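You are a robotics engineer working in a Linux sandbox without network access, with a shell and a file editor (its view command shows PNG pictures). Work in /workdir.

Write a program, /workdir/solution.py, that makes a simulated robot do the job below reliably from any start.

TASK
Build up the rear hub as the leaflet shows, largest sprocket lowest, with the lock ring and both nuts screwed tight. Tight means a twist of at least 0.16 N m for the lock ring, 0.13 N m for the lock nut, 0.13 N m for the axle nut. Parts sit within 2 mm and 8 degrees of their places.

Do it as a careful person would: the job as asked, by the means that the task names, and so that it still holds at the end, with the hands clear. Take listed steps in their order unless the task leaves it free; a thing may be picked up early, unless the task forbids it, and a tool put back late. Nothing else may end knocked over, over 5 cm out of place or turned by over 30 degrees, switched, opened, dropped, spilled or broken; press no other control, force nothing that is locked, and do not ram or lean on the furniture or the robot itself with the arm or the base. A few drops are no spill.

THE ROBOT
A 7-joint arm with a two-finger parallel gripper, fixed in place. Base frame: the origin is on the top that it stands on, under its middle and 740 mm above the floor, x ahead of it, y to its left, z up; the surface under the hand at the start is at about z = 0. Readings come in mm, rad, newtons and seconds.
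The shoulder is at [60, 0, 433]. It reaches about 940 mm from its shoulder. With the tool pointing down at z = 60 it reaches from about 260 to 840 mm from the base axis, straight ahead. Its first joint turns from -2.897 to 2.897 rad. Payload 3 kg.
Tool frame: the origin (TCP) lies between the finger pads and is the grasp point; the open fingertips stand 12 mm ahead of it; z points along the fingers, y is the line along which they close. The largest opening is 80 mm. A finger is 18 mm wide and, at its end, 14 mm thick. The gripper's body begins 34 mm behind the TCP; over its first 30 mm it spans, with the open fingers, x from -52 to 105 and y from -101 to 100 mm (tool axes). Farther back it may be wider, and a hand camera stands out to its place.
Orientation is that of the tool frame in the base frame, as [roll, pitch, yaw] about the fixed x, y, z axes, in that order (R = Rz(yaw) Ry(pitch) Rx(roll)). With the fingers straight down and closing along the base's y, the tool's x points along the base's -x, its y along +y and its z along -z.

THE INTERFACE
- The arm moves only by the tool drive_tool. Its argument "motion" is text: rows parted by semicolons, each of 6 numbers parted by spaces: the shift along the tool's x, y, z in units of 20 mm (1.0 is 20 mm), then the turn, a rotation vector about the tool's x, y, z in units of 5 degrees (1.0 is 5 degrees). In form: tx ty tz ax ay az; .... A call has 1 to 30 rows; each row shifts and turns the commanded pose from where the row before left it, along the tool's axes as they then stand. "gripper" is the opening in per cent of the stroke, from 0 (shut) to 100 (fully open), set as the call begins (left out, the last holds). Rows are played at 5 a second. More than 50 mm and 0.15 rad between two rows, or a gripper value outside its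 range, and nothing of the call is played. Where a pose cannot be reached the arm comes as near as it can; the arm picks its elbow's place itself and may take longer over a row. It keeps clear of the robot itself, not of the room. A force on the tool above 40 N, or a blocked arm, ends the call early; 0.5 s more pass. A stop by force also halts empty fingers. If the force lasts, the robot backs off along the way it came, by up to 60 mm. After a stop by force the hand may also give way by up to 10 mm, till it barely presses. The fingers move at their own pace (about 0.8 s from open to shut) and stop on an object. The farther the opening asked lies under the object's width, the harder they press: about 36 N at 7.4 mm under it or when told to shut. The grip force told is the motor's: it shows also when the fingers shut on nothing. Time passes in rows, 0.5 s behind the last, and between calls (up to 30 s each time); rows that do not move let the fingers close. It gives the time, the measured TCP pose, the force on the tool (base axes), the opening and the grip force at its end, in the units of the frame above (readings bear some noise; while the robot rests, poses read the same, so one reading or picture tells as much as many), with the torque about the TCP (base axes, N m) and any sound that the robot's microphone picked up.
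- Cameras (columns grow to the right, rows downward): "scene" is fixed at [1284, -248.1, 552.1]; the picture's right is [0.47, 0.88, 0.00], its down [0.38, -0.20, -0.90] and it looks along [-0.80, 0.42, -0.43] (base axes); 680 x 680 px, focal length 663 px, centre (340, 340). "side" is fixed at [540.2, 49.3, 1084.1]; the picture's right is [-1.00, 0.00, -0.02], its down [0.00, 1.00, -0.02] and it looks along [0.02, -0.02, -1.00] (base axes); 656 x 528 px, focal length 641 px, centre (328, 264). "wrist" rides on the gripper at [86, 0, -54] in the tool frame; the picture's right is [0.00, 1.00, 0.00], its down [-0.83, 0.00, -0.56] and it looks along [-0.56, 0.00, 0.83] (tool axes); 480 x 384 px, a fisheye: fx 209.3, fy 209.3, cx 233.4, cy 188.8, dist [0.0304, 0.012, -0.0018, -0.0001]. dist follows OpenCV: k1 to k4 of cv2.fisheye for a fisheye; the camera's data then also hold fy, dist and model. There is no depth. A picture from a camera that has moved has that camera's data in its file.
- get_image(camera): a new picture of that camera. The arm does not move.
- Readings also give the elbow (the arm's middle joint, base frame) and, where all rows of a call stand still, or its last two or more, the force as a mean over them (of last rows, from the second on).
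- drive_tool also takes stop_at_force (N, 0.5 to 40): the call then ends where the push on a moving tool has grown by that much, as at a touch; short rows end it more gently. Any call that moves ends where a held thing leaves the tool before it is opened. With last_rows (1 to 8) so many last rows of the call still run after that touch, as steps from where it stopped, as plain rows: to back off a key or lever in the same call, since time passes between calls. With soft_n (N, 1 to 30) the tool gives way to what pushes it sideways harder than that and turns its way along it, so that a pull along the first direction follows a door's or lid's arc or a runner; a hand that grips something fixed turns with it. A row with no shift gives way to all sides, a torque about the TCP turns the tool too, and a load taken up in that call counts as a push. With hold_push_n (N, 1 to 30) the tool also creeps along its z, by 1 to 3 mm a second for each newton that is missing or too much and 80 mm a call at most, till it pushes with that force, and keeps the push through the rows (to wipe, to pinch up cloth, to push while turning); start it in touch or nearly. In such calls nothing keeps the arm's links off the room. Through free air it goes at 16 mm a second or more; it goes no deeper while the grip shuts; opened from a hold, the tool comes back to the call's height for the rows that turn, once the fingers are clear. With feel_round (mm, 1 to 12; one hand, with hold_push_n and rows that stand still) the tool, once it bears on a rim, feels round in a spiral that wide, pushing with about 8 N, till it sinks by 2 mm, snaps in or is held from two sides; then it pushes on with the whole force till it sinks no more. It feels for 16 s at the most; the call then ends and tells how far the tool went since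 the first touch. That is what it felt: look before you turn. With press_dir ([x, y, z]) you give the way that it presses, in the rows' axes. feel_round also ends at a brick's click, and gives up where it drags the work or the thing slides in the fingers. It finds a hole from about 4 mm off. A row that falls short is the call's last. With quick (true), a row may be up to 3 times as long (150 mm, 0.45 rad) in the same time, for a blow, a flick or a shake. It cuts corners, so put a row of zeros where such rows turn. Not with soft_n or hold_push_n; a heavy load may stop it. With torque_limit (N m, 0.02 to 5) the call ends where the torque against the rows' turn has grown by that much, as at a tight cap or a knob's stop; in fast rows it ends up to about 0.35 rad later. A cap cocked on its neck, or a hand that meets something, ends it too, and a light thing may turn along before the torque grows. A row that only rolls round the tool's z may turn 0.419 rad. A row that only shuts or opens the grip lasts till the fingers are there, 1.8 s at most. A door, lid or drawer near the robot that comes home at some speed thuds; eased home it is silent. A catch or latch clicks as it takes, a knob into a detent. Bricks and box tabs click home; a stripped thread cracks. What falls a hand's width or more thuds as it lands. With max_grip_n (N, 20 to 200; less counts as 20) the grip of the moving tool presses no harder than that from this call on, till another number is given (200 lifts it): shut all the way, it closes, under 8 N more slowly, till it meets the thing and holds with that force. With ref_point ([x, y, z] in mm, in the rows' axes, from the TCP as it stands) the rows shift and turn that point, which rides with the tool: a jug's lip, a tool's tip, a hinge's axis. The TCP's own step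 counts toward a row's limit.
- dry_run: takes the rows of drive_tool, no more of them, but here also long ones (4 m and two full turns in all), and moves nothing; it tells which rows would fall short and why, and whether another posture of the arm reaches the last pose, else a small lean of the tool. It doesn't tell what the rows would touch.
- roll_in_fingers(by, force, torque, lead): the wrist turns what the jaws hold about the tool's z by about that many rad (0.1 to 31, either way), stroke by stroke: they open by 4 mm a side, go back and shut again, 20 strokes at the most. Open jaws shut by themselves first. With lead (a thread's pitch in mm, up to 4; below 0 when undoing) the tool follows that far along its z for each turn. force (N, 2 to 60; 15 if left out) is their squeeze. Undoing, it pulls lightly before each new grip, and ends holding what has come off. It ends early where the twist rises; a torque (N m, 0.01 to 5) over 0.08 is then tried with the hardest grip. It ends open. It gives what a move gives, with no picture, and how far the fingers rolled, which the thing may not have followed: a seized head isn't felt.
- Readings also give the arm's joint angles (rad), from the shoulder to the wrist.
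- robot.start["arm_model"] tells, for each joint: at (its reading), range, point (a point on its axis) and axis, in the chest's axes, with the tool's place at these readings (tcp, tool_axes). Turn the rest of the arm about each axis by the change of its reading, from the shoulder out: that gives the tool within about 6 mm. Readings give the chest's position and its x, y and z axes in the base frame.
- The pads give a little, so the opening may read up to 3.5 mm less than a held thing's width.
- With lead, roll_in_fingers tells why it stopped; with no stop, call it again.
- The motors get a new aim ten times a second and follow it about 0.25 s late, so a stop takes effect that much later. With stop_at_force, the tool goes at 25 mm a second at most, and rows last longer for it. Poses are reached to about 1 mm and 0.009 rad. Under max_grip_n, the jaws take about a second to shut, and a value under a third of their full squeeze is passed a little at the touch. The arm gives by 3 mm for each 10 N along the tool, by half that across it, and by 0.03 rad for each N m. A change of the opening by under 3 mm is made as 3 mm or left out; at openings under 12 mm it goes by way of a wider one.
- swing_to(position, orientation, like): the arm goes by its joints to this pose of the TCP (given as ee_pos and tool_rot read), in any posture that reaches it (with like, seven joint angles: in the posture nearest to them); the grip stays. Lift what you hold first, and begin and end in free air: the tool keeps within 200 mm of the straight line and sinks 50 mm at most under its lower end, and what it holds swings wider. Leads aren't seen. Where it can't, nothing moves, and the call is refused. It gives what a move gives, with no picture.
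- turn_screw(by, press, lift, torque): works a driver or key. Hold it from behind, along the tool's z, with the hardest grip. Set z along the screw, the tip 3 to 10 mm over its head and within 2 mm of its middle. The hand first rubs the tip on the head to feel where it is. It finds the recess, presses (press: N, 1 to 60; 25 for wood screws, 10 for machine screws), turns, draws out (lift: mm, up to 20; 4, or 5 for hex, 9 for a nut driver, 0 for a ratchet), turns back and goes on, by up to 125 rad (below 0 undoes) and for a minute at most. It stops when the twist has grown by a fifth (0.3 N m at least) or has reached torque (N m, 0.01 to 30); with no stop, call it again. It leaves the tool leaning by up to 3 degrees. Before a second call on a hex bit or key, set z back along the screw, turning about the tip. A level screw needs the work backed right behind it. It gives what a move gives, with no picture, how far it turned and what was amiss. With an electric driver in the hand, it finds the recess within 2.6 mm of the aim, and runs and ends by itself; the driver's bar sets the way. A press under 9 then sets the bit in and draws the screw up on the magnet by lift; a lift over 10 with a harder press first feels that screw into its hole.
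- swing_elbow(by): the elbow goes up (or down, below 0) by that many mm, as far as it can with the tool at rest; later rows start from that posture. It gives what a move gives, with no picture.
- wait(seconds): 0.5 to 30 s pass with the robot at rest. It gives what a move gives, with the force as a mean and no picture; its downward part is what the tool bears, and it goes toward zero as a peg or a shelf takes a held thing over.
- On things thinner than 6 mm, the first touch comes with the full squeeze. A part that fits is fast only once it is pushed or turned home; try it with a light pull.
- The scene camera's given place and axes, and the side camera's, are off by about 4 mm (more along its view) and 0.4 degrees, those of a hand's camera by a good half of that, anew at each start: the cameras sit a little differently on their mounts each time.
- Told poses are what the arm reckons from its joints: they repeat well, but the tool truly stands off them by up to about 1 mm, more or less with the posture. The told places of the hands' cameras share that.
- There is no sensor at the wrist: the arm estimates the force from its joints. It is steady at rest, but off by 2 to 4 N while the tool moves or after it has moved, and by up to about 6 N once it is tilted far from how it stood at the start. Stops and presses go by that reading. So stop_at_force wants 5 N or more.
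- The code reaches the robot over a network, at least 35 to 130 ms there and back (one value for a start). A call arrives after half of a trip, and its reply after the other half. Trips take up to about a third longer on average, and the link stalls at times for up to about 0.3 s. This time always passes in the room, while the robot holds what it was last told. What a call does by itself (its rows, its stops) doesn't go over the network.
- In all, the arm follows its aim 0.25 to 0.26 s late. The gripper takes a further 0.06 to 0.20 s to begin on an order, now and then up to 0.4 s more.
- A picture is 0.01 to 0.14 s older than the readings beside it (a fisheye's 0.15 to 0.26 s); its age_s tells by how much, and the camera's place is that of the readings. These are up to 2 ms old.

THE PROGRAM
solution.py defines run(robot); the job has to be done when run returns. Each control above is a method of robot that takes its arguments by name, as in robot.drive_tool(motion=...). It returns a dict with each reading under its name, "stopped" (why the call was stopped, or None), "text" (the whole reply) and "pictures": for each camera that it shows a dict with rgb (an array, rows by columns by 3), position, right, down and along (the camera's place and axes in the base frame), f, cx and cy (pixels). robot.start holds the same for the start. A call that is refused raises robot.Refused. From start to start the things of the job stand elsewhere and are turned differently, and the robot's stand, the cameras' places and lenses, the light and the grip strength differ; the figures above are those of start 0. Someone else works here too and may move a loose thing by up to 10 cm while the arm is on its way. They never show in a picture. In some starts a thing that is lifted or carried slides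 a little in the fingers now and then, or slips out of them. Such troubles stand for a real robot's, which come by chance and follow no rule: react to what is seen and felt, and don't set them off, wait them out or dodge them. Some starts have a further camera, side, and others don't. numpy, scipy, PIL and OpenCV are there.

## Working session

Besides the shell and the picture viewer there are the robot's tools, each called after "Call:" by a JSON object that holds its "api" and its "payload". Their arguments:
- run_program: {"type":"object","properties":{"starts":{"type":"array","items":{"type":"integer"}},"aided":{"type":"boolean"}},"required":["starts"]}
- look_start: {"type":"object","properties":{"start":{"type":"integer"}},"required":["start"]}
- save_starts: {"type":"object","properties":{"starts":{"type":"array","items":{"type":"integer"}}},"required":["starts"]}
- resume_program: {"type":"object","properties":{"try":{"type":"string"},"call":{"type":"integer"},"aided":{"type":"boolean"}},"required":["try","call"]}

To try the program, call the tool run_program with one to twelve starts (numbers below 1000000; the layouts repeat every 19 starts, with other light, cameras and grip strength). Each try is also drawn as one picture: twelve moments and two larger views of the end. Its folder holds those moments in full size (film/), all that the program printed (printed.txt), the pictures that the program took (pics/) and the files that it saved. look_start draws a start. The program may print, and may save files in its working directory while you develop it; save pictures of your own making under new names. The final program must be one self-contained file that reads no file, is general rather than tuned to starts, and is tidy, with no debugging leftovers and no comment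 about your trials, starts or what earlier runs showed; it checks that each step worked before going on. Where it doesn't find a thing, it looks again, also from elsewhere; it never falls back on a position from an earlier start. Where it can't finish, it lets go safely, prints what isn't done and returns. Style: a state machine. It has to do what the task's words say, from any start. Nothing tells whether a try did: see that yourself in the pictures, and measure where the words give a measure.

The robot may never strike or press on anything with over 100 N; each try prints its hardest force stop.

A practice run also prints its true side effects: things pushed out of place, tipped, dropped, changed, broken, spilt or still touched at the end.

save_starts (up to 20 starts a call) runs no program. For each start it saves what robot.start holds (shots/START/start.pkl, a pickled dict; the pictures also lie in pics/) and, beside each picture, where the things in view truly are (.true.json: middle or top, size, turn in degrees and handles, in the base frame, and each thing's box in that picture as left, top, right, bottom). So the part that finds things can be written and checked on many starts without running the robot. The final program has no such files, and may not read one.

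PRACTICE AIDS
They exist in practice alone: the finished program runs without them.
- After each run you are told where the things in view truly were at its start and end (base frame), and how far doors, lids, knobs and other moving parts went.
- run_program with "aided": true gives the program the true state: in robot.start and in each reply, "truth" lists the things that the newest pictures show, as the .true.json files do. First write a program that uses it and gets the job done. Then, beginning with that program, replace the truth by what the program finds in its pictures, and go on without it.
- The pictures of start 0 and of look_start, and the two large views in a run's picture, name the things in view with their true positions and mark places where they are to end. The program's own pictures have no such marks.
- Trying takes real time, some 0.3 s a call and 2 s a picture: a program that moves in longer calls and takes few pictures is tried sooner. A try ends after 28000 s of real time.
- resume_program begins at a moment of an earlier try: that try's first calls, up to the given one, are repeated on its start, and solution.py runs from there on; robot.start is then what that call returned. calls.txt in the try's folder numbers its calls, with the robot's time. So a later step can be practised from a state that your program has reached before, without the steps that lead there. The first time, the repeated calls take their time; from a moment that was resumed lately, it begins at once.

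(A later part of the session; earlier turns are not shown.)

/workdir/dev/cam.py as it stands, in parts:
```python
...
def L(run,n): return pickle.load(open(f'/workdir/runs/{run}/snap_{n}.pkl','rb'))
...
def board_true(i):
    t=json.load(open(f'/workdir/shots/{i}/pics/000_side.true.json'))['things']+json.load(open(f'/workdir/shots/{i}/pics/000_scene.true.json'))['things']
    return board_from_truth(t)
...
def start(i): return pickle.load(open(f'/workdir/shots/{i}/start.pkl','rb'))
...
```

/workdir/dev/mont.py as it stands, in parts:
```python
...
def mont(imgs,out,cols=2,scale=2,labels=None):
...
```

```bash
cd /workdir; cat src/30_arm.py; cat dev/mv.py; cat dev/x.py; cat dev/cam.py; cat dev/mont.py
```

```text
# ---------------------------------------------------------------- the arm's model

LINKS = [(0, 0, 0), (0, 0, -1), (0, 316, 1), (82.5, 0, 1), (-82.5, 384, -1), (0, 0, 1), (88, 0, 1)]
JOINT_SIGN = np.array([1, 1, 1, -1, 1, -1, 1.0])
JOINT_ZERO = np.array([0, 0, 0, 0, 0, np.pi, np.pi / 4])
FLANGE_TO_TOOL = pose((0, 0, 207), turn(EZ, 135))
LINK_BALLS = {
    2: [(0, 0, -200, 62), (0, 0, -130, 62), (0, 0, -60, 62), (82, 60, 0, 60), (82, 20, 0, 60)],
    3: [(0, 0, 20, 60), (0, 0, 60, 60), (-82, 95, 0, 60), (-82, 55, 0, 60)],
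    4: [(0, 35, 0, 55), (0, 60, 0, 55), (0, 84, 0, 54), (0, 0, -230, 58), (0, 35, -190, 54),
        (0, 70, -145, 42), (0, 85, -105, 40), (0, 92, -60, 42)],
    5: [(0, 0, 9, 55), (45, 10, 0, 52), (88, 38, 0, 50), (88, 0, 0, 50), (88, -22, 0, 50)],
}


def hand_balls(opening):
    """Balls (x, y, z, radius) in the tool frame that fill the hand at this opening."""
    balls = [(0, y, -55, 21) for y in np.linspace(-80, 80, 15)]
    balls += [(0, y, -82, 29) for y in np.linspace(-72, 72, 9)]
    balls += [(x, y, -39, 5) for x in (-15, 0, 15) for y in np.linspace(-95, 95, 23)]
    balls += [(x, y, z, 8) for x in (-44, -32) for y in (-10, 0, 10) for z in (-55, -65, -75)]
    balls += [(92, 0, -64, 25), (66, 0, -78, 11), (48, 0, -85, 11), (0, 0, -130, 47), (0, 65, -115, 22)]
    balls += [(x, y, -135, 25) for x in (-15, 15) for y in (-45, -68)]
    finger = [(x, y, z, 2) for x in (-7, -3.5, 0, 3.5, 7) for y in (2, 7, 12) for z in (10, 5.5, 1, -3)]
    finger += [(x, y, z, 5) for x in (-5, 5) for y, z in ((10, -7), (15, -14), (20, -21), (20, -29))]
    balls += [(x, side * (y + opening / 2), z, r) for side in (-1, 1) for x, y, z, r in finger]
    return np.array(balls, float)


class Kinematics:
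    """Forward and inverse kinematics for batches of postures."""

    def __init__(self, start):
        self.shoulder = np.array(start['arm_model']['point'][0], float) + start['chest position']
        self.low, self.high = np.array(start['arm_model']['range'], float).T

    def frames(self, Q):
        Q = np.atleast_2d(Q) * JOINT_SIGN + JOINT_ZERO
        T, out = pose(self.shoulder), []
        for (a, d, twist), q in zip(LINKS, Q.T):
            c, s, flat = np.cos(q), np.sin(q), float(twist == 0)
            A = np.zeros((len(Q), 4, 4))
            A[:, 0, 0], A[:, 0, 1], A[:, 0, 3] = c, -s, a
            A[:, 1, 0], A[:, 1, 1], A[:, 1, 2], A[:, 1, 3] = s * flat, c * flat, -twist, -d * twist
            A[:, 2, 0], A[:, 2, 1], A[:, 2, 2], A[:, 2, 3] = s * twist, c * twist, flat, d * flat
            A[:, 3, 3] = 1
            T = T @ A
            out.append(T)
        return np.stack(out + [T @ FLANGE_TO_TOOL], 1)

    def tool(self, q):
        return self.frames(q)[0, -1]

    def _error_and_jacobian(self, Q, T):
        F = self.frames(Q)
        tip = F[:, 7]
        spin = rotvec(T[..., :3, :3] @ tip[:, :3, :3].transpose(0, 2, 1))
        error = np.hstack([(T[..., :3, 3] - tip[:, :3, 3]) / 400, spin])
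        z = F[:, :7, :3, 2] * JOINT_SIGN[:, None]
        arm = (tip[:, None, :3, 3] - F[:, :7, :3, 3]) / 400
        return error, np.concatenate([np.cross(z, arm), z], 2).transpose(0, 2, 1)

    def solve(self, Q, T, rounds, damping=1e-5):
        """Least joint motion from Q to the tool pose T, and which postures got there."""
        for _ in range(rounds):
            error, J = self._error_and_jacobian(Q, T)
            JT = J.transpose(0, 2, 1)
            step = (JT @ np.linalg.solve(J @ JT + damping * np.eye(6), error[..., None]))[..., 0]
            step *= np.minimum(1, 0.5 / np.maximum(np.abs(step).max(1, keepdims=True), 1e-9))
            Q = np.clip(Q + step, self.low, self.high)
        return Q, np.abs(self._error_and_jacobian(Q, T)[0]).max(1) < 3e-3

    def postures(self, T, near=None, count=48):
        """Many elbow-up postures that reach T."""
        to = T[:3, 3] - 207 * T[:3, 2] - self.shoulder
        Q = RNG.uniform([-1, -0.5, -1.4, 1.3, -2.4, 0, self.low[6]], [1, 1, 1.4, 2.8, 2.4, 1.8, self.high[6]], (count, 7))
        Q[:, 0] = np.clip(np.arctan2(to[1], to[0]) + 0.5 * Q[:, 0] - 0.6 * Q[:, 2], self.low[0], self.high[0])
        if near is not None:
            Q[:6] = near + RNG.normal(0, 0.2, (6, 7)) * (np.arange(6) > 0)[:, None]
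        Q, ok = self.solve(Q, T, 22, 2e-3)
        return Q[ok & (np.abs(Q[:, 2]) < 1.9)]

    def follow(self, Q, poses):
        """The postures that the arm takes up along straight lines through the poses."""
        path, ok = [Q], np.ones(len(Q), bool)
        for A, B in zip(poses, poses[1:]):
            far, angle = gap(A, B)
            count = int(max(far / 25, angle / 0.15)) + 1
            for i in range(count):
                Q, there = self.solve(Q, between(A, B, (i + 1) / count), 2)
                ok &= there & (np.abs(Q - path[-1]).max(1) < 0.45)
                path.append(Q)
        return np.stack(path, 1), ok

    def slack(self, Q):
        """The least distance (rad) of any joint from its limits."""
        return np.minimum(Q - self.low, self.high - Q).min(-1)

    def dexterity(self, Q):
        """The Jacobian's least singular value: small where the arm is stretched out."""
        return np.linalg.svd(self._error_and_jacobian(Q, np.eye(4))[1], compute_uv=False)[:, -1]


class Room:
    """What the robot may not touch, as named boxes and cylinders in the base frame."""

    def __init__(self, kin):
        self.kin = kin
        self.solids = {}
        self.box('table', pose((0, 0, -500)), (3000, 3000, 500))
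        self.box('stand', pose((-25, 40, 50)), (178, 182, 52))
        self.cylinder('column', pose((kin.shoulder[0], kin.shoulder[1], 300)), 80, 200)

    def box(self, name, T, half):
        self.solids[name] = (inverse(T), np.array(half, float))

    def cylinder(self, name, T, radius, half_height):
        self.solids[name] = (inverse(T), np.array([radius, half_height], float))

    def remove(self, name):
        self.solids.pop(name, None)

    def distance(self, points, skip=()):
        """Signed distance of each point from the nearest solid."""
        flat = points.reshape(-1, 3).astype(np.float32)
        best = np.full(len(flat), 1e3, np.float32)
        for name, (T, half) in self.solids.items():
            if name in skip:
                continue
            local = np.abs(flat @ T[:3, :3].T.astype(np.float32) + T[:3, 3].astype(np.float32))
            if len(half) == 2:
                local = np.column_stack([np.hypot(local[:, 0], local[:, 1]), local[:, 2]])
            out = local - half.astype(np.float32)
            outside = np.maximum(out, 0)
            np.minimum(best, np.sqrt(np.einsum('ij,ij->i', outside, outside)) + np.minimum(out.max(1), 0), out=best)
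        return best.reshape(points.shape[:-1])

    def hand_clearance(self, T, balls, skip=()):
        """Clearance of balls that ride on the tool, for each of the tool poses T."""
        T = np.asarray(T).reshape(-1, 4, 4)
        points = balls[:, :3] @ T[:, :3, :3].transpose(0, 2, 1) + T[:, None, :3, 3]
        return (self.distance(points, skip) - balls[:, 3]).min(1)

    def arm_clearance(self, Q):
        """Clearance of the arm's links from the room, and of the hand's camera from the forearm."""
        F = self.kin.frames(Q)
        best = np.full(len(F), 1e3)
        for link, balls in LINK_BALLS.items():
            balls = np.array(balls, float)
            points = balls[:, :3] @ F[:, link, :3, :3].transpose(0, 2, 1) + F[:, link, None, :3, 3]
            skip = ('column',) if link < 4 else ()
            best = np.minimum(best, (self.distance(points, skip) - balls[:, 3]).min(1))
            if link == 4:
                for x, y in ((92, 0), (0, 80), (0, -80)):
                    corner = F[:, 7, :3, :] @ (x, y, -70, 1)
                    apart = np.linalg.norm(points - corner[:, None], axis=2) - balls[:, 3] - 25
                    best = np.minimum(best, apart.min(1) + 10)
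        return best

    def best_posture(self, poses, near=None, count=48):
        """(merit, postures along the way) of the best start for straight moves through the poses."""
        Q = self.kin.postures(poses[0], near, count)
        if not len(Q):
            return -np.inf, None
        paths, ok = self.kin.follow(Q, poses)
        paths = paths[ok]
        if not len(paths):
            return -np.inf, None
        flat = paths.reshape(-1, 7)
        clear = self.arm_clearance(flat).reshape(paths.shape[:2]).min(1)
        slack = self.kin.slack(paths).min(1)
        nimble = self.kin.dexterity(flat).reshape(paths.shape[:2]).min(1)
        merit = np.minimum(clear, 35) / 35 + np.minimum(slack, 0.35) / 0.35 + np.minimum(nimble, 0.2) / 0.2
        merit -= 0.1 * np.abs(paths[:, 0, 2])
        if near is not None:
            merit -= 0.06 * np.abs(paths[:, 0] - near).sum(1)
        merit[(clear < 8) | (slack < 0.05) | (nimble < 0.04)] = -np.inf
        best = int(np.argmax(merit))
        return merit[best], paths[best]

    def _leg_is_free(self, a, b, balls, margins):
        count = int(np.abs(b - a).max() / 0.05) + 2
        Q = np.linspace(a, b, count)
        clear = np.minimum(self.arm_clearance(Q), self.hand_clearance(self.kin.frames(Q)[:, 7], balls))
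        need = np.minimum(25, np.minimum(*[m + 60 * np.abs(Q - q).max(1) for q, m in margins]))
        return bool((clear > need).all())

    def route(self, a, b, balls):
        """Postures from a to b between which straight joint moves are free."""
        margins = [(q, min(self.arm_clearance(q)[0], self.hand_clearance(self.kin.tool(q), balls)[0]) - 3) for q in (a, b)]

        def free(*way):
            return all(self._leg_is_free(p, q, balls, margins) for p, q in zip(way, way[1:]))

        def raised(q, by):
            return self.kin.solve(q[None], shifted(self.kin.tool(q), by * EZ), 8, 1e-2)[0][0]

        if free(a, b):
            return [b]
        for by in (80, 160, 260):
            for via in ([raised((a + b) / 2, by)], [raised(a, by)], [raised(b, by)], [raised(a, by), raised(b, by)],
                        [raised(a, by), raised((a + b) / 2, 1.5 * by), raised(b, by)]):
                if free(a, *via, b):
                    return via + [b]
        for _ in range(150):
            via = [np.clip(raised(q, RNG.uniform(40, 250)) + RNG.normal(0, 0.3, 7), self.kin.low + 0.05, self.kin.high - 0.05)
                   for q in (a, b)]
            if free(a, *via, b):
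                return via + [b]
        raise Trouble('no free way for the arm')


import time,pickle
np.set_printoptions(precision=2, suppress=True, linewidth=200)
REF={'spoke guard':(-175,95,71,62),'twenty-eight tooth sprocket':(-205,45,67.3,58.3),'twenty-four tooth sprocket':(-140,-2,59.2,50.2),'twenty-one tooth sprocket':(-225,-42,53.1,44.1),'eighteen tooth sprocket':(-130,-78,47,38),'sixteen tooth sprocket':(-225,-110,43,34),'fourteen tooth sprocket':(-130,-145,39,30),'twelve tooth sprocket':(-215,-160,35,26)}
def board_from_truth(t):
    s=[x for x in t if x['name'] in REF and x['tilt']==90]
    R=turn(EZ,s[0]['yaw'])
    o=np.mean([np.array(x['centre'][:2])-R[:2,:2]@REF[x['name']][:2] for x in s],0)
    return pose(np.r_[o,0],R)
def furnish(room,B):
    room.box('board',B@pose((0,-30,4.5)),(300,150,4.5))
    room.box('block',B@pose((0,0,24)),(55,42,15))
    room.cylinder('hub',B@pose((0,0,82)),30,43)
    room.cylinder('freehub',B@pose((0,0,142)),17.5,17)
    room.cylinder('axle',B@pose((0,0,185)),5,26)
    room.box('leaflet',B@pose((240,240,135),turn(EX,-28))@pose((0,50,0)),(230,65,170))
    room.box('wall',B@pose((0,660,500)),(2000,100,1000))
    for n,(x,y,z,r) in REF.items():
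        room.cylinder(n,B@pose((x,y,z),turn(EX,90)),r,1.5)
        room.box('slot '+n,B@pose((x,y,17)),(max(26,.55*r+2),7,9))
    for i in range(6):
        room.cylinder('spacer%d'%i,B@pose((110+75*(i%3),78-75*(i//3),26.5)),20.5,1.5)
class Mv:
    def __init__(s,robot):
        s.r=robot; s.kin=Kinematics(robot.start); s.room=Room(s.kin); s.take(robot.start); s.cmd=s.T.copy()
    def take(s,d):
        s.d=d; s.T=pose(d['ee_pos'],Rotation.from_euler('xyz',d['tool_rot']).as_matrix()); s.q=np.array(d['joint angles']); return d
    def rep(s,tag,T=None):
        d=s.d; T=s.cmd if T is None else T
        print('%6.1f'%d['t'],tag,s.T[:3,3],'err',s.T[:3,3]-T[:3,3],1000*rotvec(s.T[:3,:3]@T[:3,:3].T),'F',d['force'],d['wrist_torque'],'op',d['opening'],d['finger_force'],(d['stopped'] or '')[:90],[l for l in d['text'].split('\n') if 'sound' in l or 'hear' in l])
    def line(s,T,step=40.,astep=.13,rest=0,tag='line',**k):
        A=s.cmd; far,ang=gap(A,T); n=int(max(far/step,ang/astep))+1
        rows=[];P=[between(A,T,i/n) for i in range(n+1)]
        for a,b in zip(P,P[1:]):
            D=inverse(a)@b; rows.append(np.r_[D[:3,3]/20,np.degrees(rotvec(D[:3,:3]))/5])
        rows+=[np.zeros(6)]*rest
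        for i in range(0,len(rows),30):
            d=s.take(s.r.drive_tool(motion='; '.join(' '.join('%.5f'%v for v in r) for r in rows[i:i+30]),**k))
            if d['stopped']: break
        s.cmd=T.copy()
        if d['stopped']:
            if 'measured one' in d['stopped']: s.cmd=s.T.copy()
            else:
                u=T[:3,3]-A[:3,3]; s.cmd=between(A,T,float(np.clip((s.T[:3,3]-A[:3,3])@u/max(u@u,1e-9),0,1)))
        s.rep(tag,T); return d
    def grip(s,mm,**k): return s.line(s.cmd,gripper=mm/0.8,tag='grip',**k)
    def swing(s,q,balls,T=None):
        a=s.q
        for b in s.room.route(s.q,q,balls):
            n=int(np.abs(b-a).max()/1.2)+1
            for i in range(n):
                qq=a+(b-a)*(i+1)/n; P=s.kin.tool(qq)
                if T is not None and i==n-1 and b is q: P=T
                s.take(s.r.swing_to(position=list(P[:3,3]),orientation=list(Rotation.from_matrix(P[:3,:3]).as_euler('xyz')),like=list(qq)))
                s.cmd=P; s.rep('swing dq %.3f'%np.abs(s.q-qq).max())
            a=b
    def snap(s,name,cam='wrist'):
        d=s.r.get_image(camera=cam)
        pic=dict(d['pictures'][cam]); pic['T']=s.T; pic['q']=s.q; pic['truth']=d.get('truth'); pic['opening']=s.d['opening']
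        pickle.dump(pic,open('snap_%s.pkl'%name,'wb')); return pic
    def truth(s,name,B,snap='t',cam='side'):
        for t in s.snap(snap,cam)['truth'] or []:
            if name in t['name']:
                c=apply(inverse(B),t['centre'])
                if 'spacer' not in name or np.hypot(*c[:2])<60: print('   TRUE',t['name'],c,'yaw',t['yaw'],'tilt',t['tilt'],t['foot_top_z'])
def plate_grasp(B,name,gamma,flip,depth):
    x,y,z,r=REF[name]; P=B@pose((x,y,z),turn(EX,90))
    G=pose(heading(gamma)*(r-depth+12),np.column_stack([np.cross(flip*EZ,-heading(gamma)),flip*EZ,-heading(gamma)]))
    return P,G
def pick_plate(a,B,name,gammas,flip,depth):
    best=(-np.inf,)
    for gamma in gammas:
        P,G=plate_grasp(B,name,gamma,flip,depth); T=P@G
        up=shifted(T,50*EZ)
        m,path=a.room.best_posture([up,T,shifted(T,100*EZ)],a.q); print('merit',m)
        if m>best[0]: best=(m,path,gamma)
    m,path,gamma=best
    P,G=plate_grasp(B,name,gamma,flip,depth); T=P@G; up=shifted(T,50*EZ)
    r=REF[name][3]
    a.grip(20)
    a.swing(path[0],hand_balls(20),up)
    a.line(T,step=15,rest=1)
    a.grip(0,rest=3)
    G=inverse(P)@a.T
    a.room.remove(name)
    a.line(shifted(T,30*EZ),step=8)
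    a.line(shifted(T,100*EZ))
    balls=np.vstack([hand_balls(2),np.c_[apply(inverse(G),np.vstack([circle(r-5),circle(r/2)])),np.full(72,6)]])
    return G,balls,gamma
def feel(a,w,push=8,n=4,**k):
    d=a.take(a.r.drive_tool(motion='; '.join(['0 0 0 0 0 0']*n),hold_push_n=push,feel_round=w,press_dir=list(a.T[:3,:3].T@-EZ),**k)); a.rep('feel'); print('     ',d['text'].split('\n')[0:1],[l for l in d['text'].split('\n') if ':' not in l[:18] or len(l)>90]); a.cmd=a.T.copy()
import numpy as np, cv2, pickle
def proj(pic,P):
    P=np.asarray(P,float); Rc=np.column_stack([pic['right'],pic['down'],pic['along']])
    X=(P-pic['position'])@Rc
    if 'dist' in pic and pic.get('model')=='fisheye':
        r=np.hypot(X[...,0],X[...,1])+1e-9; th=np.arctan2(r,X[...,2]); k=pic['dist']; t2=th*th
        td=th*(1+t2*(k[0]+t2*(k[1]+t2*(k[2]+t2*k[3]))))
        return np.stack([pic['cx']+pic['f']*td*X[...,0]/r,pic['cy']+pic['fy']*td*X[...,1]/r],-1)
    return np.stack([pic['cx']+pic['f']*X[...,0]/X[...,2],pic['cy']+pic['f']*X[...,1]/X[...,2]],-1)
def plane(pic,o,ex,ey,w,h,res):
    """picture of the plane through o; ex to the right, ey up; w x h mm, res px/mm"""
    u=(np.arange(int(w*res))+.5)/res-w/2; v=h/2-(np.arange(int(h*res))+.5)/res
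    P=np.array(o,float)+u[None,:,None]*np.array(ex,float)+v[:,None,None]*np.array(ey,float)
    uv=proj(pic,P).astype(np.float32)
    return cv2.remap(pic['rgb'],uv[...,0],uv[...,1],cv2.INTER_CUBIC)
def grid(im,w,h,res,st=10,o=(0,0)):
    im=im.copy()
    for y in np.arange(np.ceil((o[1]-h/2)/st)*st,o[1]+h/2,st):
        r=int((h/2-(y-o[1]))*res); im[r:r+1,::4]=(0,255,255); cv2.putText(im,'%g'%y,(0,r),0,.4,(255,255,0))
    for x in np.arange(np.ceil((o[0]-w/2)/st)*st,o[0]+w/2,st):
        c=int((x-o[0]+w/2)*res); im[::4,c:c+1]=(0,255,255); cv2.putText(im,'%g'%x,(c,10),0,.4,(255,255,0))
    return im
def gam(x,g=.6): return (255*(x/255.)**g).astype(np.uint8)
def L(run,n): return pickle.load(open(f'/workdir/runs/{run}/snap_{n}.pkl','rb'))
import json,os
def board_true(i):
    t=json.load(open(f'/workdir/shots/{i}/pics/000_side.true.json'))['things']+json.load(open(f'/workdir/shots/{i}/pics/000_scene.true.json'))['things']
    return board_from_truth(t)
REF={'spoke guard':(-175,95),'twenty-eight tooth sprocket':(-205,45),'twenty-four tooth sprocket':(-140,-2),'twenty-one tooth sprocket':(-225,-42),'eighteen tooth sprocket':(-130,-78),'sixteen tooth sprocket':(-225,-110),'fourteen tooth sprocket':(-130,-145),'twelve tooth sprocket':(-215,-160)}
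def board_from_truth(t):
    s=[x for x in t if x['name'] in REF and x['tilt']==90]
    a=np.radians(s[0]['yaw']); R=np.array([[np.cos(a),-np.sin(a),0],[np.sin(a),np.cos(a),0],[0,0,1]])
    o=np.mean([np.array(x['centre'][:2])-R[:2,:2]@REF[x['name']] for x in s],0)
    return np.r_[o,0],R
def start(i): return pickle.load(open(f'/workdir/shots/{i}/start.pkl','rb'))
IDS=sorted(int(x) for x in os.listdir('/workdir/shots'))
import sys,pickle,glob,cv2,numpy as np
def mont(imgs,out,cols=2,scale=2,labels=None):
    h=max(i.shape[0] for i in imgs); w=max(i.shape[1] for i in imgs)
    H,W=int(round(h*scale)),int(round(w*scale))
    rows=(len(imgs)+cols-1)//cols
    M=np.zeros((rows*H,cols*W,3),np.uint8)
    for k,im in enumerate(imgs):
        if im.ndim==2: im=np.dstack([im]*3)
        im=cv2.resize(np.clip(im,0,255).astype(np.uint8),None,fx=scale,fy=scale,interpolation=cv2.INTER_CUBIC if scale>=1 else cv2.INTER_AREA)
        if labels: cv2.putText(im,str(labels[k]),(5,20),0,0.6,(255,255,0),1)
        M[(k//cols)*H:(k//cols)*H+im.shape[0],(k%cols)*W:(k%cols)*W+im.shape[1]]=im[:H,:W]
    cv2.imwrite(out,M[...,::-1])
if __name__=='__main__':
    d=sys.argv[1]; names=sys.argv[2].split(',')
    cols=int(sys.argv[3]) if len(sys.argv)>3 else 2; sc=float(sys.argv[4]) if len(sys.argv)>4 else 2
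    mont([pickle.load(open(f'{d}/snap_{n}.pkl','rb'))['rgb'] for n in names],'/workdir/v/m.png',cols,sc,names)
```

View /workdir/start0/pics/000_scene.png

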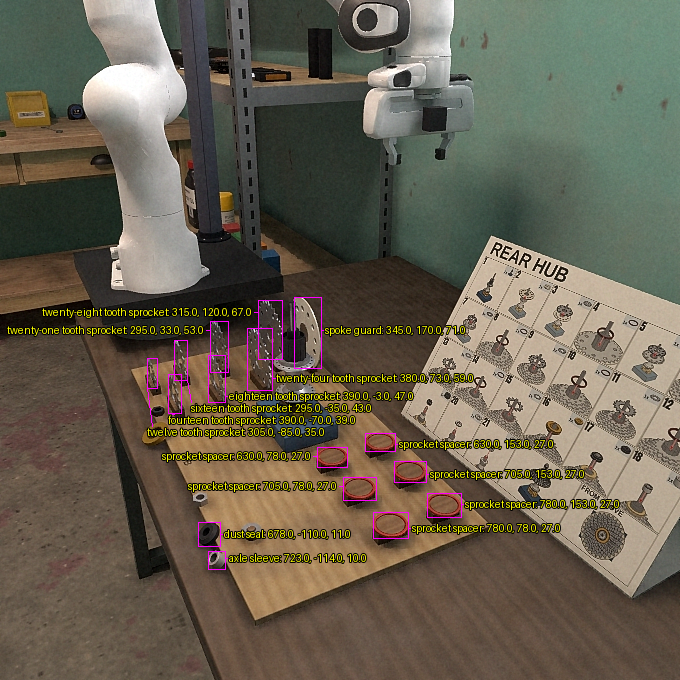

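View /workdir/start0/pics/000_side.png

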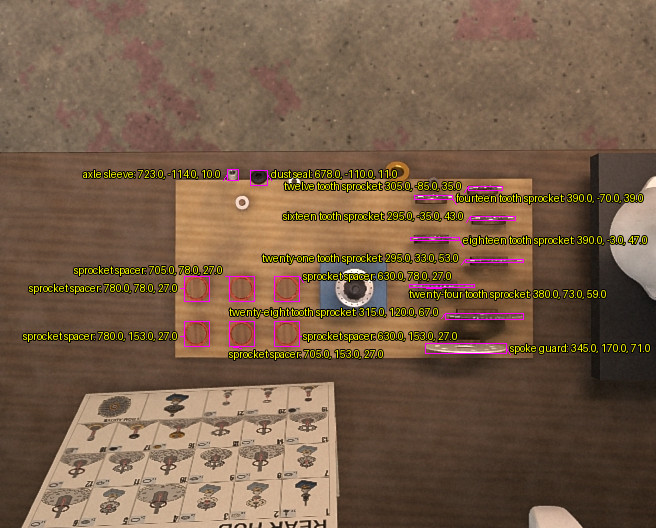

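```bash
cd /workdir; cat dev/e4.py; ls runs/*/ | head -120; ls v | head -80; nproc; free -g
```

```text
def run(robot):
    a=Mv(robot); B=board_from_truth(robot.start['truth']); furnish(a.room,B)
    G,balls,g=pick_plate(a,B,'spoke guard',[70],1,16)
    a.truth('guard',B)
    H=lambda z,psi,dx=0,dy=0: B@pose((dx,dy,z),turn(EZ,psi))@G
    m,path=a.room.best_posture([H(245,200),H(125,200)],a.q); print('merit',m)
    a.swing(path[0],balls,H(245,200))
    a.truth('guard',B)
    a.line(H(165,200),rest=1); a.truth('guard',B,'g0','scene')
    for dx,dy in ((0,0),(-1,0),(-2,0),(-3,0),(1,0),(2,0),(-1,1),(-1,2),(-1,-1),(-1,-2)):
        a.line(H(164,200,dx,dy),rest=1)
        a.line(H(154,200,dx,dy),step=1.5,stop_at_force=5,tag='probe %d %d'%(dx,dy)); a.truth('guard',B)
        a.line(H(164,200,dx,dy),step=5)
    a.line(H(163,200,2,0),rest=1)
    feel(a,4); a.truth('guard',B)
    a.line(shifted(a.T,(126-a.T[2,3])*EZ),step=3,stop_at_force=10); a.truth('guard',B,'g1','scene')
    a.grip(10,rest=2)
    a.line(a.cmd@pose((0,0,-40)),step=10); a.truth('guard',B,'g2','scene')
    a.line(shifted(a.cmd,100*EZ))
    a.room.cylinder('stack',B@pose((0,0,126)),62,3)
    n='twenty-eight tooth sprocket'
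    G,balls,g=pick_plate(a,B,n,[70],1,16)
    m,path=a.room.best_posture([H(245,200),H(145,200)],a.q); print('merit',m)
    a.swing(path[0],balls,H(245,200))
    a.line(H(168,200),rest=1); a.truth(n,B,'s0','scene'); a.snap('s0w')
    for psi in (200,210,220,230,240):
        a.line(H(163,psi),rest=1)
        a.line(H(154,psi),step=1.5,stop_at_force=5,tag='probe %d'%psi); a.truth(n,B,'s%d'%psi,'scene')
        if a.d['stopped']:
            feel(a,3); a.truth(n,B)
        a.line(shifted(a.T,(165-a.T[2,3])*EZ),step=5)
runs/003_start0/:
calls.txt
film
film.png
pics
printed.txt
snap_a.pkl
snap_b.pkl
snap_c.pkl
snap_d.pkl
snap_e.pkl
snap_f.pkl
snap_f_scene.pkl
snap_g.pkl
snap_h.pkl
snap_i.pkl
snap_j.pkl
snap_k.pkl
snap_l.pkl
snap_m.pkl
snap_n.pkl
solution.py

runs/004_start14/:
calls.txt
film
film.png
pics
printed.txt
snap_p14.pkl
snap_s0.pkl
snap_s1.pkl
snap_s2.pkl
snap_s3.pkl
snap_s3s.pkl
snap_shut.pkl
snap_top0.pkl
snap_top1.pkl
snap_top2.pkl
snap_touch.pkl
snap_v200.pkl
snap_v215.pkl
snap_v240.pkl
solution.py

runs/005_start15/:
calls.txt
film
film.png
pics
printed.txt
snap_hx.pkl
snap_hx0.pkl
snap_hy.pkl
snap_in.pkl
snap_shut.pkl
snap_top0.pkl
snap_top1.pkl
snap_touch.pkl
snap_touch2.pkl
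snap_w0.pkl
solution.py

runs/006_start14/:
calls.txt
film
film.png
pics
printed.txt
snap_g0.pkl
snap_g0w.pkl
snap_g1.pkl
snap_g1w.pkl
snap_g2.pkl
snap_t.pkl
solution.py

runs/007_start1/:
calls.txt
film
film.png
pics
printed.txt
snap_g0.pkl
snap_g1.pkl
snap_g2.pkl
snap_s0.pkl
snap_s0w.pkl
snap_s200.pkl
snap_s210.pkl
snap_s220.pkl
snap_s230.pkl
snap_s240.pkl
snap_t.pkl
solution.py
all_scene0.png
all_scene1.png
all_side0.png
all_side1.png
board0.png
leaf0.png
m.png
m1.png
side0.png
2
               total        used        free      shared  buff/cache   available
Mem:               3           0           3           0           0           3
Swap:              0           0           0
```

```bash
cd /workdir; cat > dev/t3.py <<'E'
import sys; sys.path.insert(0,'dev')
from cam import *
np.set_printoptions(precision=0,suppress=True)
for i in range(19):
    o,R=board_true(i)
    t=json.load(open(f'shots/{i}/pics/000_side.true.json'))['things']+json.load(open(f'shots/{i}/pics/000_scene.true.json'))['things']
    s={}
    for x in t:
        if x['name'] in('dust seal','axle sleeve'): s[x['name']]=((np.array(x['centre'])-o)@R,x['tilt'])
    p=start(i)['pictures']['scene']
    print(i,'hub',o[:2],'yaw %.0f'%np.degrees(np.arctan2(R[1,0],R[0,0])),'base',(-o@R)[:2],'scene',(p['position']-o)@R,'f %.0f'%p['f'],p['rgb'].shape[:2],s.get('dust seal'),s.get('axle sleeve'))
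print(json.dumps(t[0]))
E
python dev/t3.py; python - <<'E'
import pickle,glob
for f in sorted(glob.glob('/workdir/runs/003_start0/snap_*.pkl')):
    p=pickle.load(open(f,'rb')); print(f[-12:],[round(x) for x in p['position']],[round(x,2) for x in p['along']])
E
```

```text
0 hub [520.  75.] yaw 0 base [-520.  -75.] scene [ 764. -323.  552.] f 663 (680, 680) (array([ 158., -185.,   11.]), 33) (array([ 203., -189.,   10.]), 39)
1 hub [520.  75.] yaw 0 base [-520.  -75.] scene [-770. -862.  636.] f 934 (680, 680) (array([168., -60.,  13.]), 0) (array([255., -75.,  15.]), 0)
2 hub [520.  75.] yaw 0 base [-520.  -75.] scene [ 834. -355.  461.] f 732 (680, 680) (array([ 230., -190.,    9.]), 23) (array([228.,  20.,  15.]), 0)
3 hub [520.  75.] yaw 0 base [-520.  -75.] scene [1212. -382.  537.] f 934 (680, 680) (array([ 154., -194.,    4.]), 0) (array([   7., -163.,   15.]), 0)
4 hub [ 322. -428.] yaw 135 base [530. -75.] scene [-613. -493.  538.] f 778 (680, 680) (array([  27., -183.,   12.]), 37) (array([295., 105.,  15.]), 0)
5 hub [ 287. -463.] yaw 135 base [ 530. -125.] scene [-571. -601.  491.] f 754 (680, 680) (array([185., -75.,  13.]), 0) (array([ -11., -191.,    6.]), 0)
6 hub [ 480. -125.] yaw -180 base [ 480. -125.] scene [-601. -570.  482.] f 778 (680, 680) (array([  77., -167.,   13.]), 0) (array([312., 105.,   8.]), 90)
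7 hub [ 322. -427.] yaw 135 base [530. -75.] scene [-546. -479.  513.] f 701 (680, 680) (array([330.,  26.,   4.]), 0) (array([ -63., -155.,   15.]), 0)
8 hub [ 357. -392.] yaw 135 base [530. -25.] scene [-650. -447.  560.] f 795 (680, 680) (array([ 114., -183.,   11.]), 36) (array([  53., -186.,    9.]), 90)
9 hub [520.  75.] yaw 0 base [-520.  -75.] scene [ 632. -649.  522.] f 731 (680, 680) (array([  30., -186.,   10.]), 28) (array([ 278., -178.,   15.]), 0)
10 hub [463. 286.] yaw -135 base [ 530. -125.] scene [-668. -517.  399.] f 793 (680, 680) (array([167., -61.,  13.]), 0) (array([ 122., -156.,   15.]), 0)
11 hub [463. 286.] yaw -135 base [ 530. -125.] scene [-584. -497.  443.] f 723 (680, 680) (array([133., -57.,  13.]), 0) (array([ -26., -133.,   15.]), 0)
12 hub [530. -25.] yaw -180 base [530. -25.] scene [-502. -666.  557.] f 758 (680, 680) (array([ 89., -95.,  13.]), 0) (array([ 339., -138.,    6.]), 0)
13 hub [ 287. -463.] yaw 135 base [ 530. -125.] scene [ 541. -596.  483.] f 655 (680, 680) (array([  25., -176.,   13.]), 0) (array([  71., -195.,    8.]), 90)
14 hub [520.  75.] yaw 0 base [-520.  -75.] scene [ 765. -499.  505.] f 717 (680, 680) (array([185., -75.,  13.]), 0) (array([213., -35.,  15.]), 0)
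15 hub [520.  75.] yaw 0 base [-520.  -75.] scene [ 631. -624.  564.] f 737 (680, 680) (array([343., 114.,   4.]), 0) (array([177., -27.,  15.]), 0)
16 hub [ 286. -463.] yaw 135 base [ 530. -125.] scene [-601. -584.  514.] f 786 (680, 680) (array([   3., -186.,   10.]), 30) (array([331.,  11.,   6.]), 0)
17 hub [125. 520.] yaw 90 base [-520.  125.] scene [ 819. -220.  516.] f 718 (680, 680) (array([185., -75.,  13.]), 0) (array([  36., -144.,   15.]), 0)
18 hub [520.  75.] yaw 0 base [-520.  -75.] scene [-860. -844.  423.] f 934 (680, 680) (array([   4., -166.,   13.]), 0) (array([289.,  39.,  15.]), 0)
{"name": "spoke guard", "centre": [345.0, 170.0, 71.0], "size": [124.0, 124.0, 2.0], "yaw": 0.0, "tilt": 90, "foot_top_z": [4.0, 138.0], "box": [372, 409, 429, 468]}
0/snap_a.pkl [364, 99, 434] [np.float64(0.57), np.float64(0.0), np.float64(-0.82)]
0/snap_b.pkl [315, 74, 354] [np.float64(0.57), np.float64(0.0), np.float64(-0.82)]
0/snap_c.pkl [415, 74, 315] [np.float64(0.55), np.float64(-0.0), np.float64(-0.83)]
0/snap_d.pkl [413, 75, 293] [np.float64(0.57), np.float64(-0.0), np.float64(-0.82)]
0/snap_e.pkl [503, 74, 330] [np.float64(-0.01), np.float64(0.0), np.float64(-1.0)]
0/snap_f.pkl [502, 73, 290] [np.float64(-0.01), np.float64(0.0), np.float64(-1.0)]
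_f_scene.pkl [1284, -248, 552] [np.float64(-0.8), np.float64(0.42), np.float64(-0.43)]
0/snap_g.pkl [350, -146, 254] [np.float64(0.01), np.float64(0.56), np.float64(-0.83)]
0/snap_h.pkl [352, -197, 173] [np.float64(-0.0), np.float64(0.57), np.float64(-0.82)]
0/snap_i.pkl [450, -197, 155] [np.float64(0.0), np.float64(0.56), np.float64(-0.83)]
0/snap_j.pkl [621, -196, 135] [np.float64(0.0), np.float64(0.56), np.float64(-0.83)]
0/snap_k.pkl [700, -197, 114] [np.float64(0.0), np.float64(0.56), np.float64(-0.83)]
0/snap_l.pkl [701, -167, 154] [np.float64(0.0), np.float64(0.56), np.float64(-0.83)]
0/snap_m.pkl [701, -46, 155] [np.float64(0.0), np.float64(0.56), np.float64(-0.83)]
0/snap_n.pkl [701, -2, 303] [np.float64(0.0), np.float64(0.91), np.float64(-0.42)]
```

```bash
cd /workdir; python dev/mont.py runs/003_start0 a,b,c,d,e,f,g,h,i,j,k,l 4 0.8
```

```text
(no output)
```

View /workdir/v/m.png

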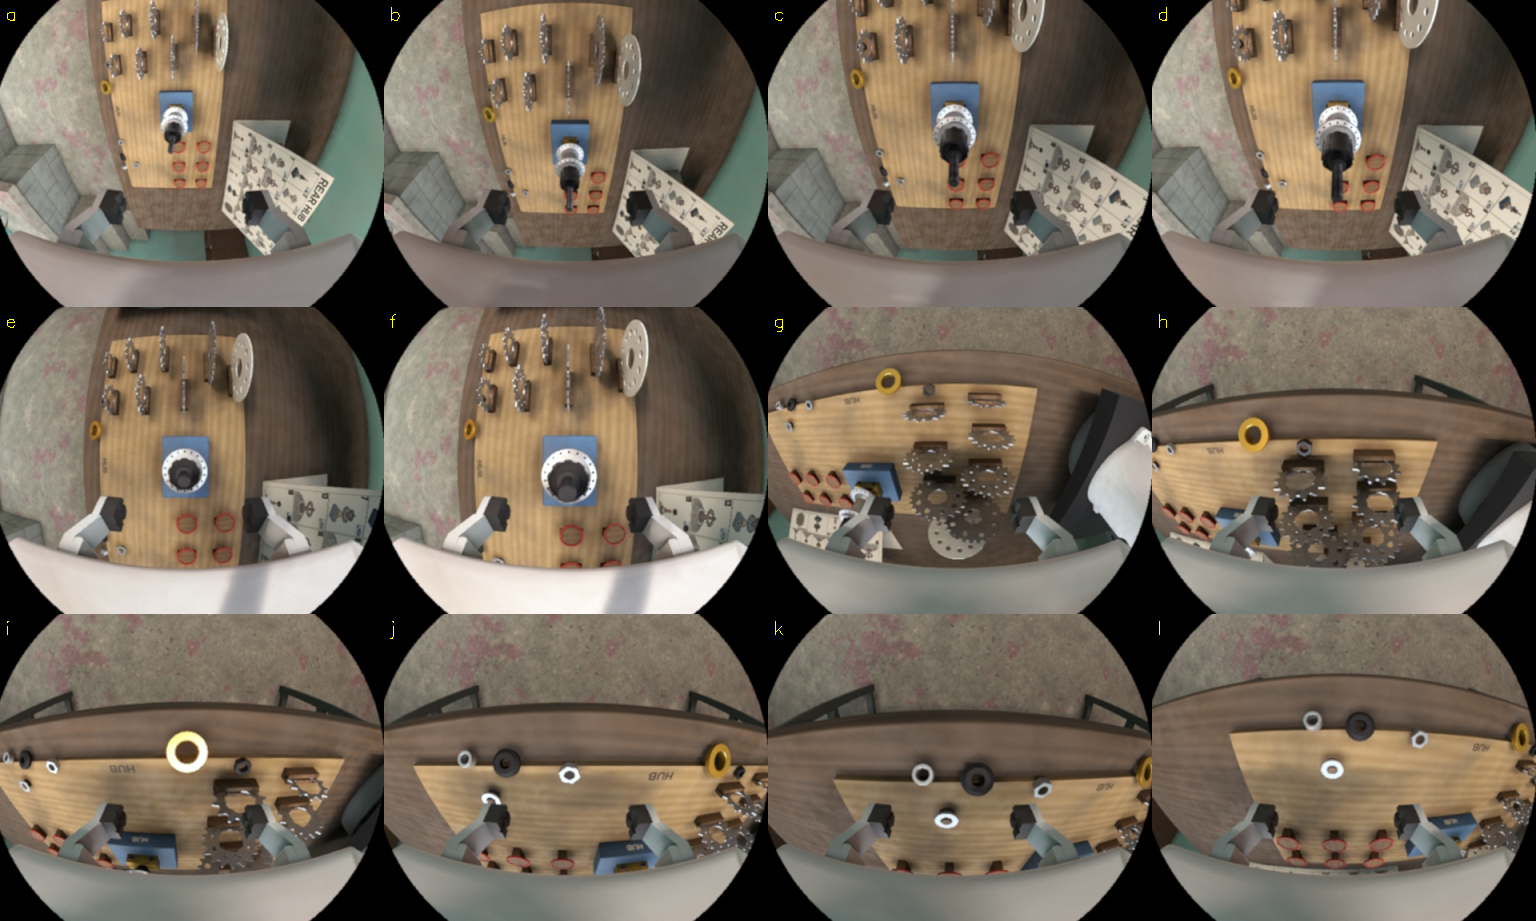

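```bash
cd /workdir; python - <<'E'
import sys; sys.path.insert(0,'dev')
from cam import *; from mont import mont
import glob
ims=[];lab=[]
for r,ns in (('004_start14',['p14','top0','top1','top2','v200']),('005_start15',['hx','hy','in','top0','w0'])):
    for n in ns:
        p=L(r,n); ims.append(p['rgb']); lab.append(n); print(r,n,np.round(p['position']),np.round(p['along'],2))
mont(ims,'v/m.png',4,0.8,lab)
E
```

```text
004_start14 p14 [ 390. -201.   86.] [-0.    0.94 -0.35]
004_start14 top0 [500.  77. 301.] [ 0.    0.02 -1.  ]
004_start14 top1 [499.  76. 259.] [-0.    0.02 -1.  ]
004_start14 top2 [499.  76. 236.] [ 0.   -0.02 -1.  ]
004_start14 v200 [500. -10. 254.] [-0.01  0.57 -0.82]
005_start15 hx [1151. -550.  564.] [-0.57  0.7  -0.42]
005_start15 hy [1151. -550.  564.] [-0.57  0.7  -0.42]
005_start15 in [519. -11. 235.] [ 0.    0.56 -0.83]
005_start15 top0 [520.  75. 290.] [ 0.    0.01 -1.  ]
005_start15 w0 [ 717. -244.  384.] [ 0.7  -0.49 -0.52]
```

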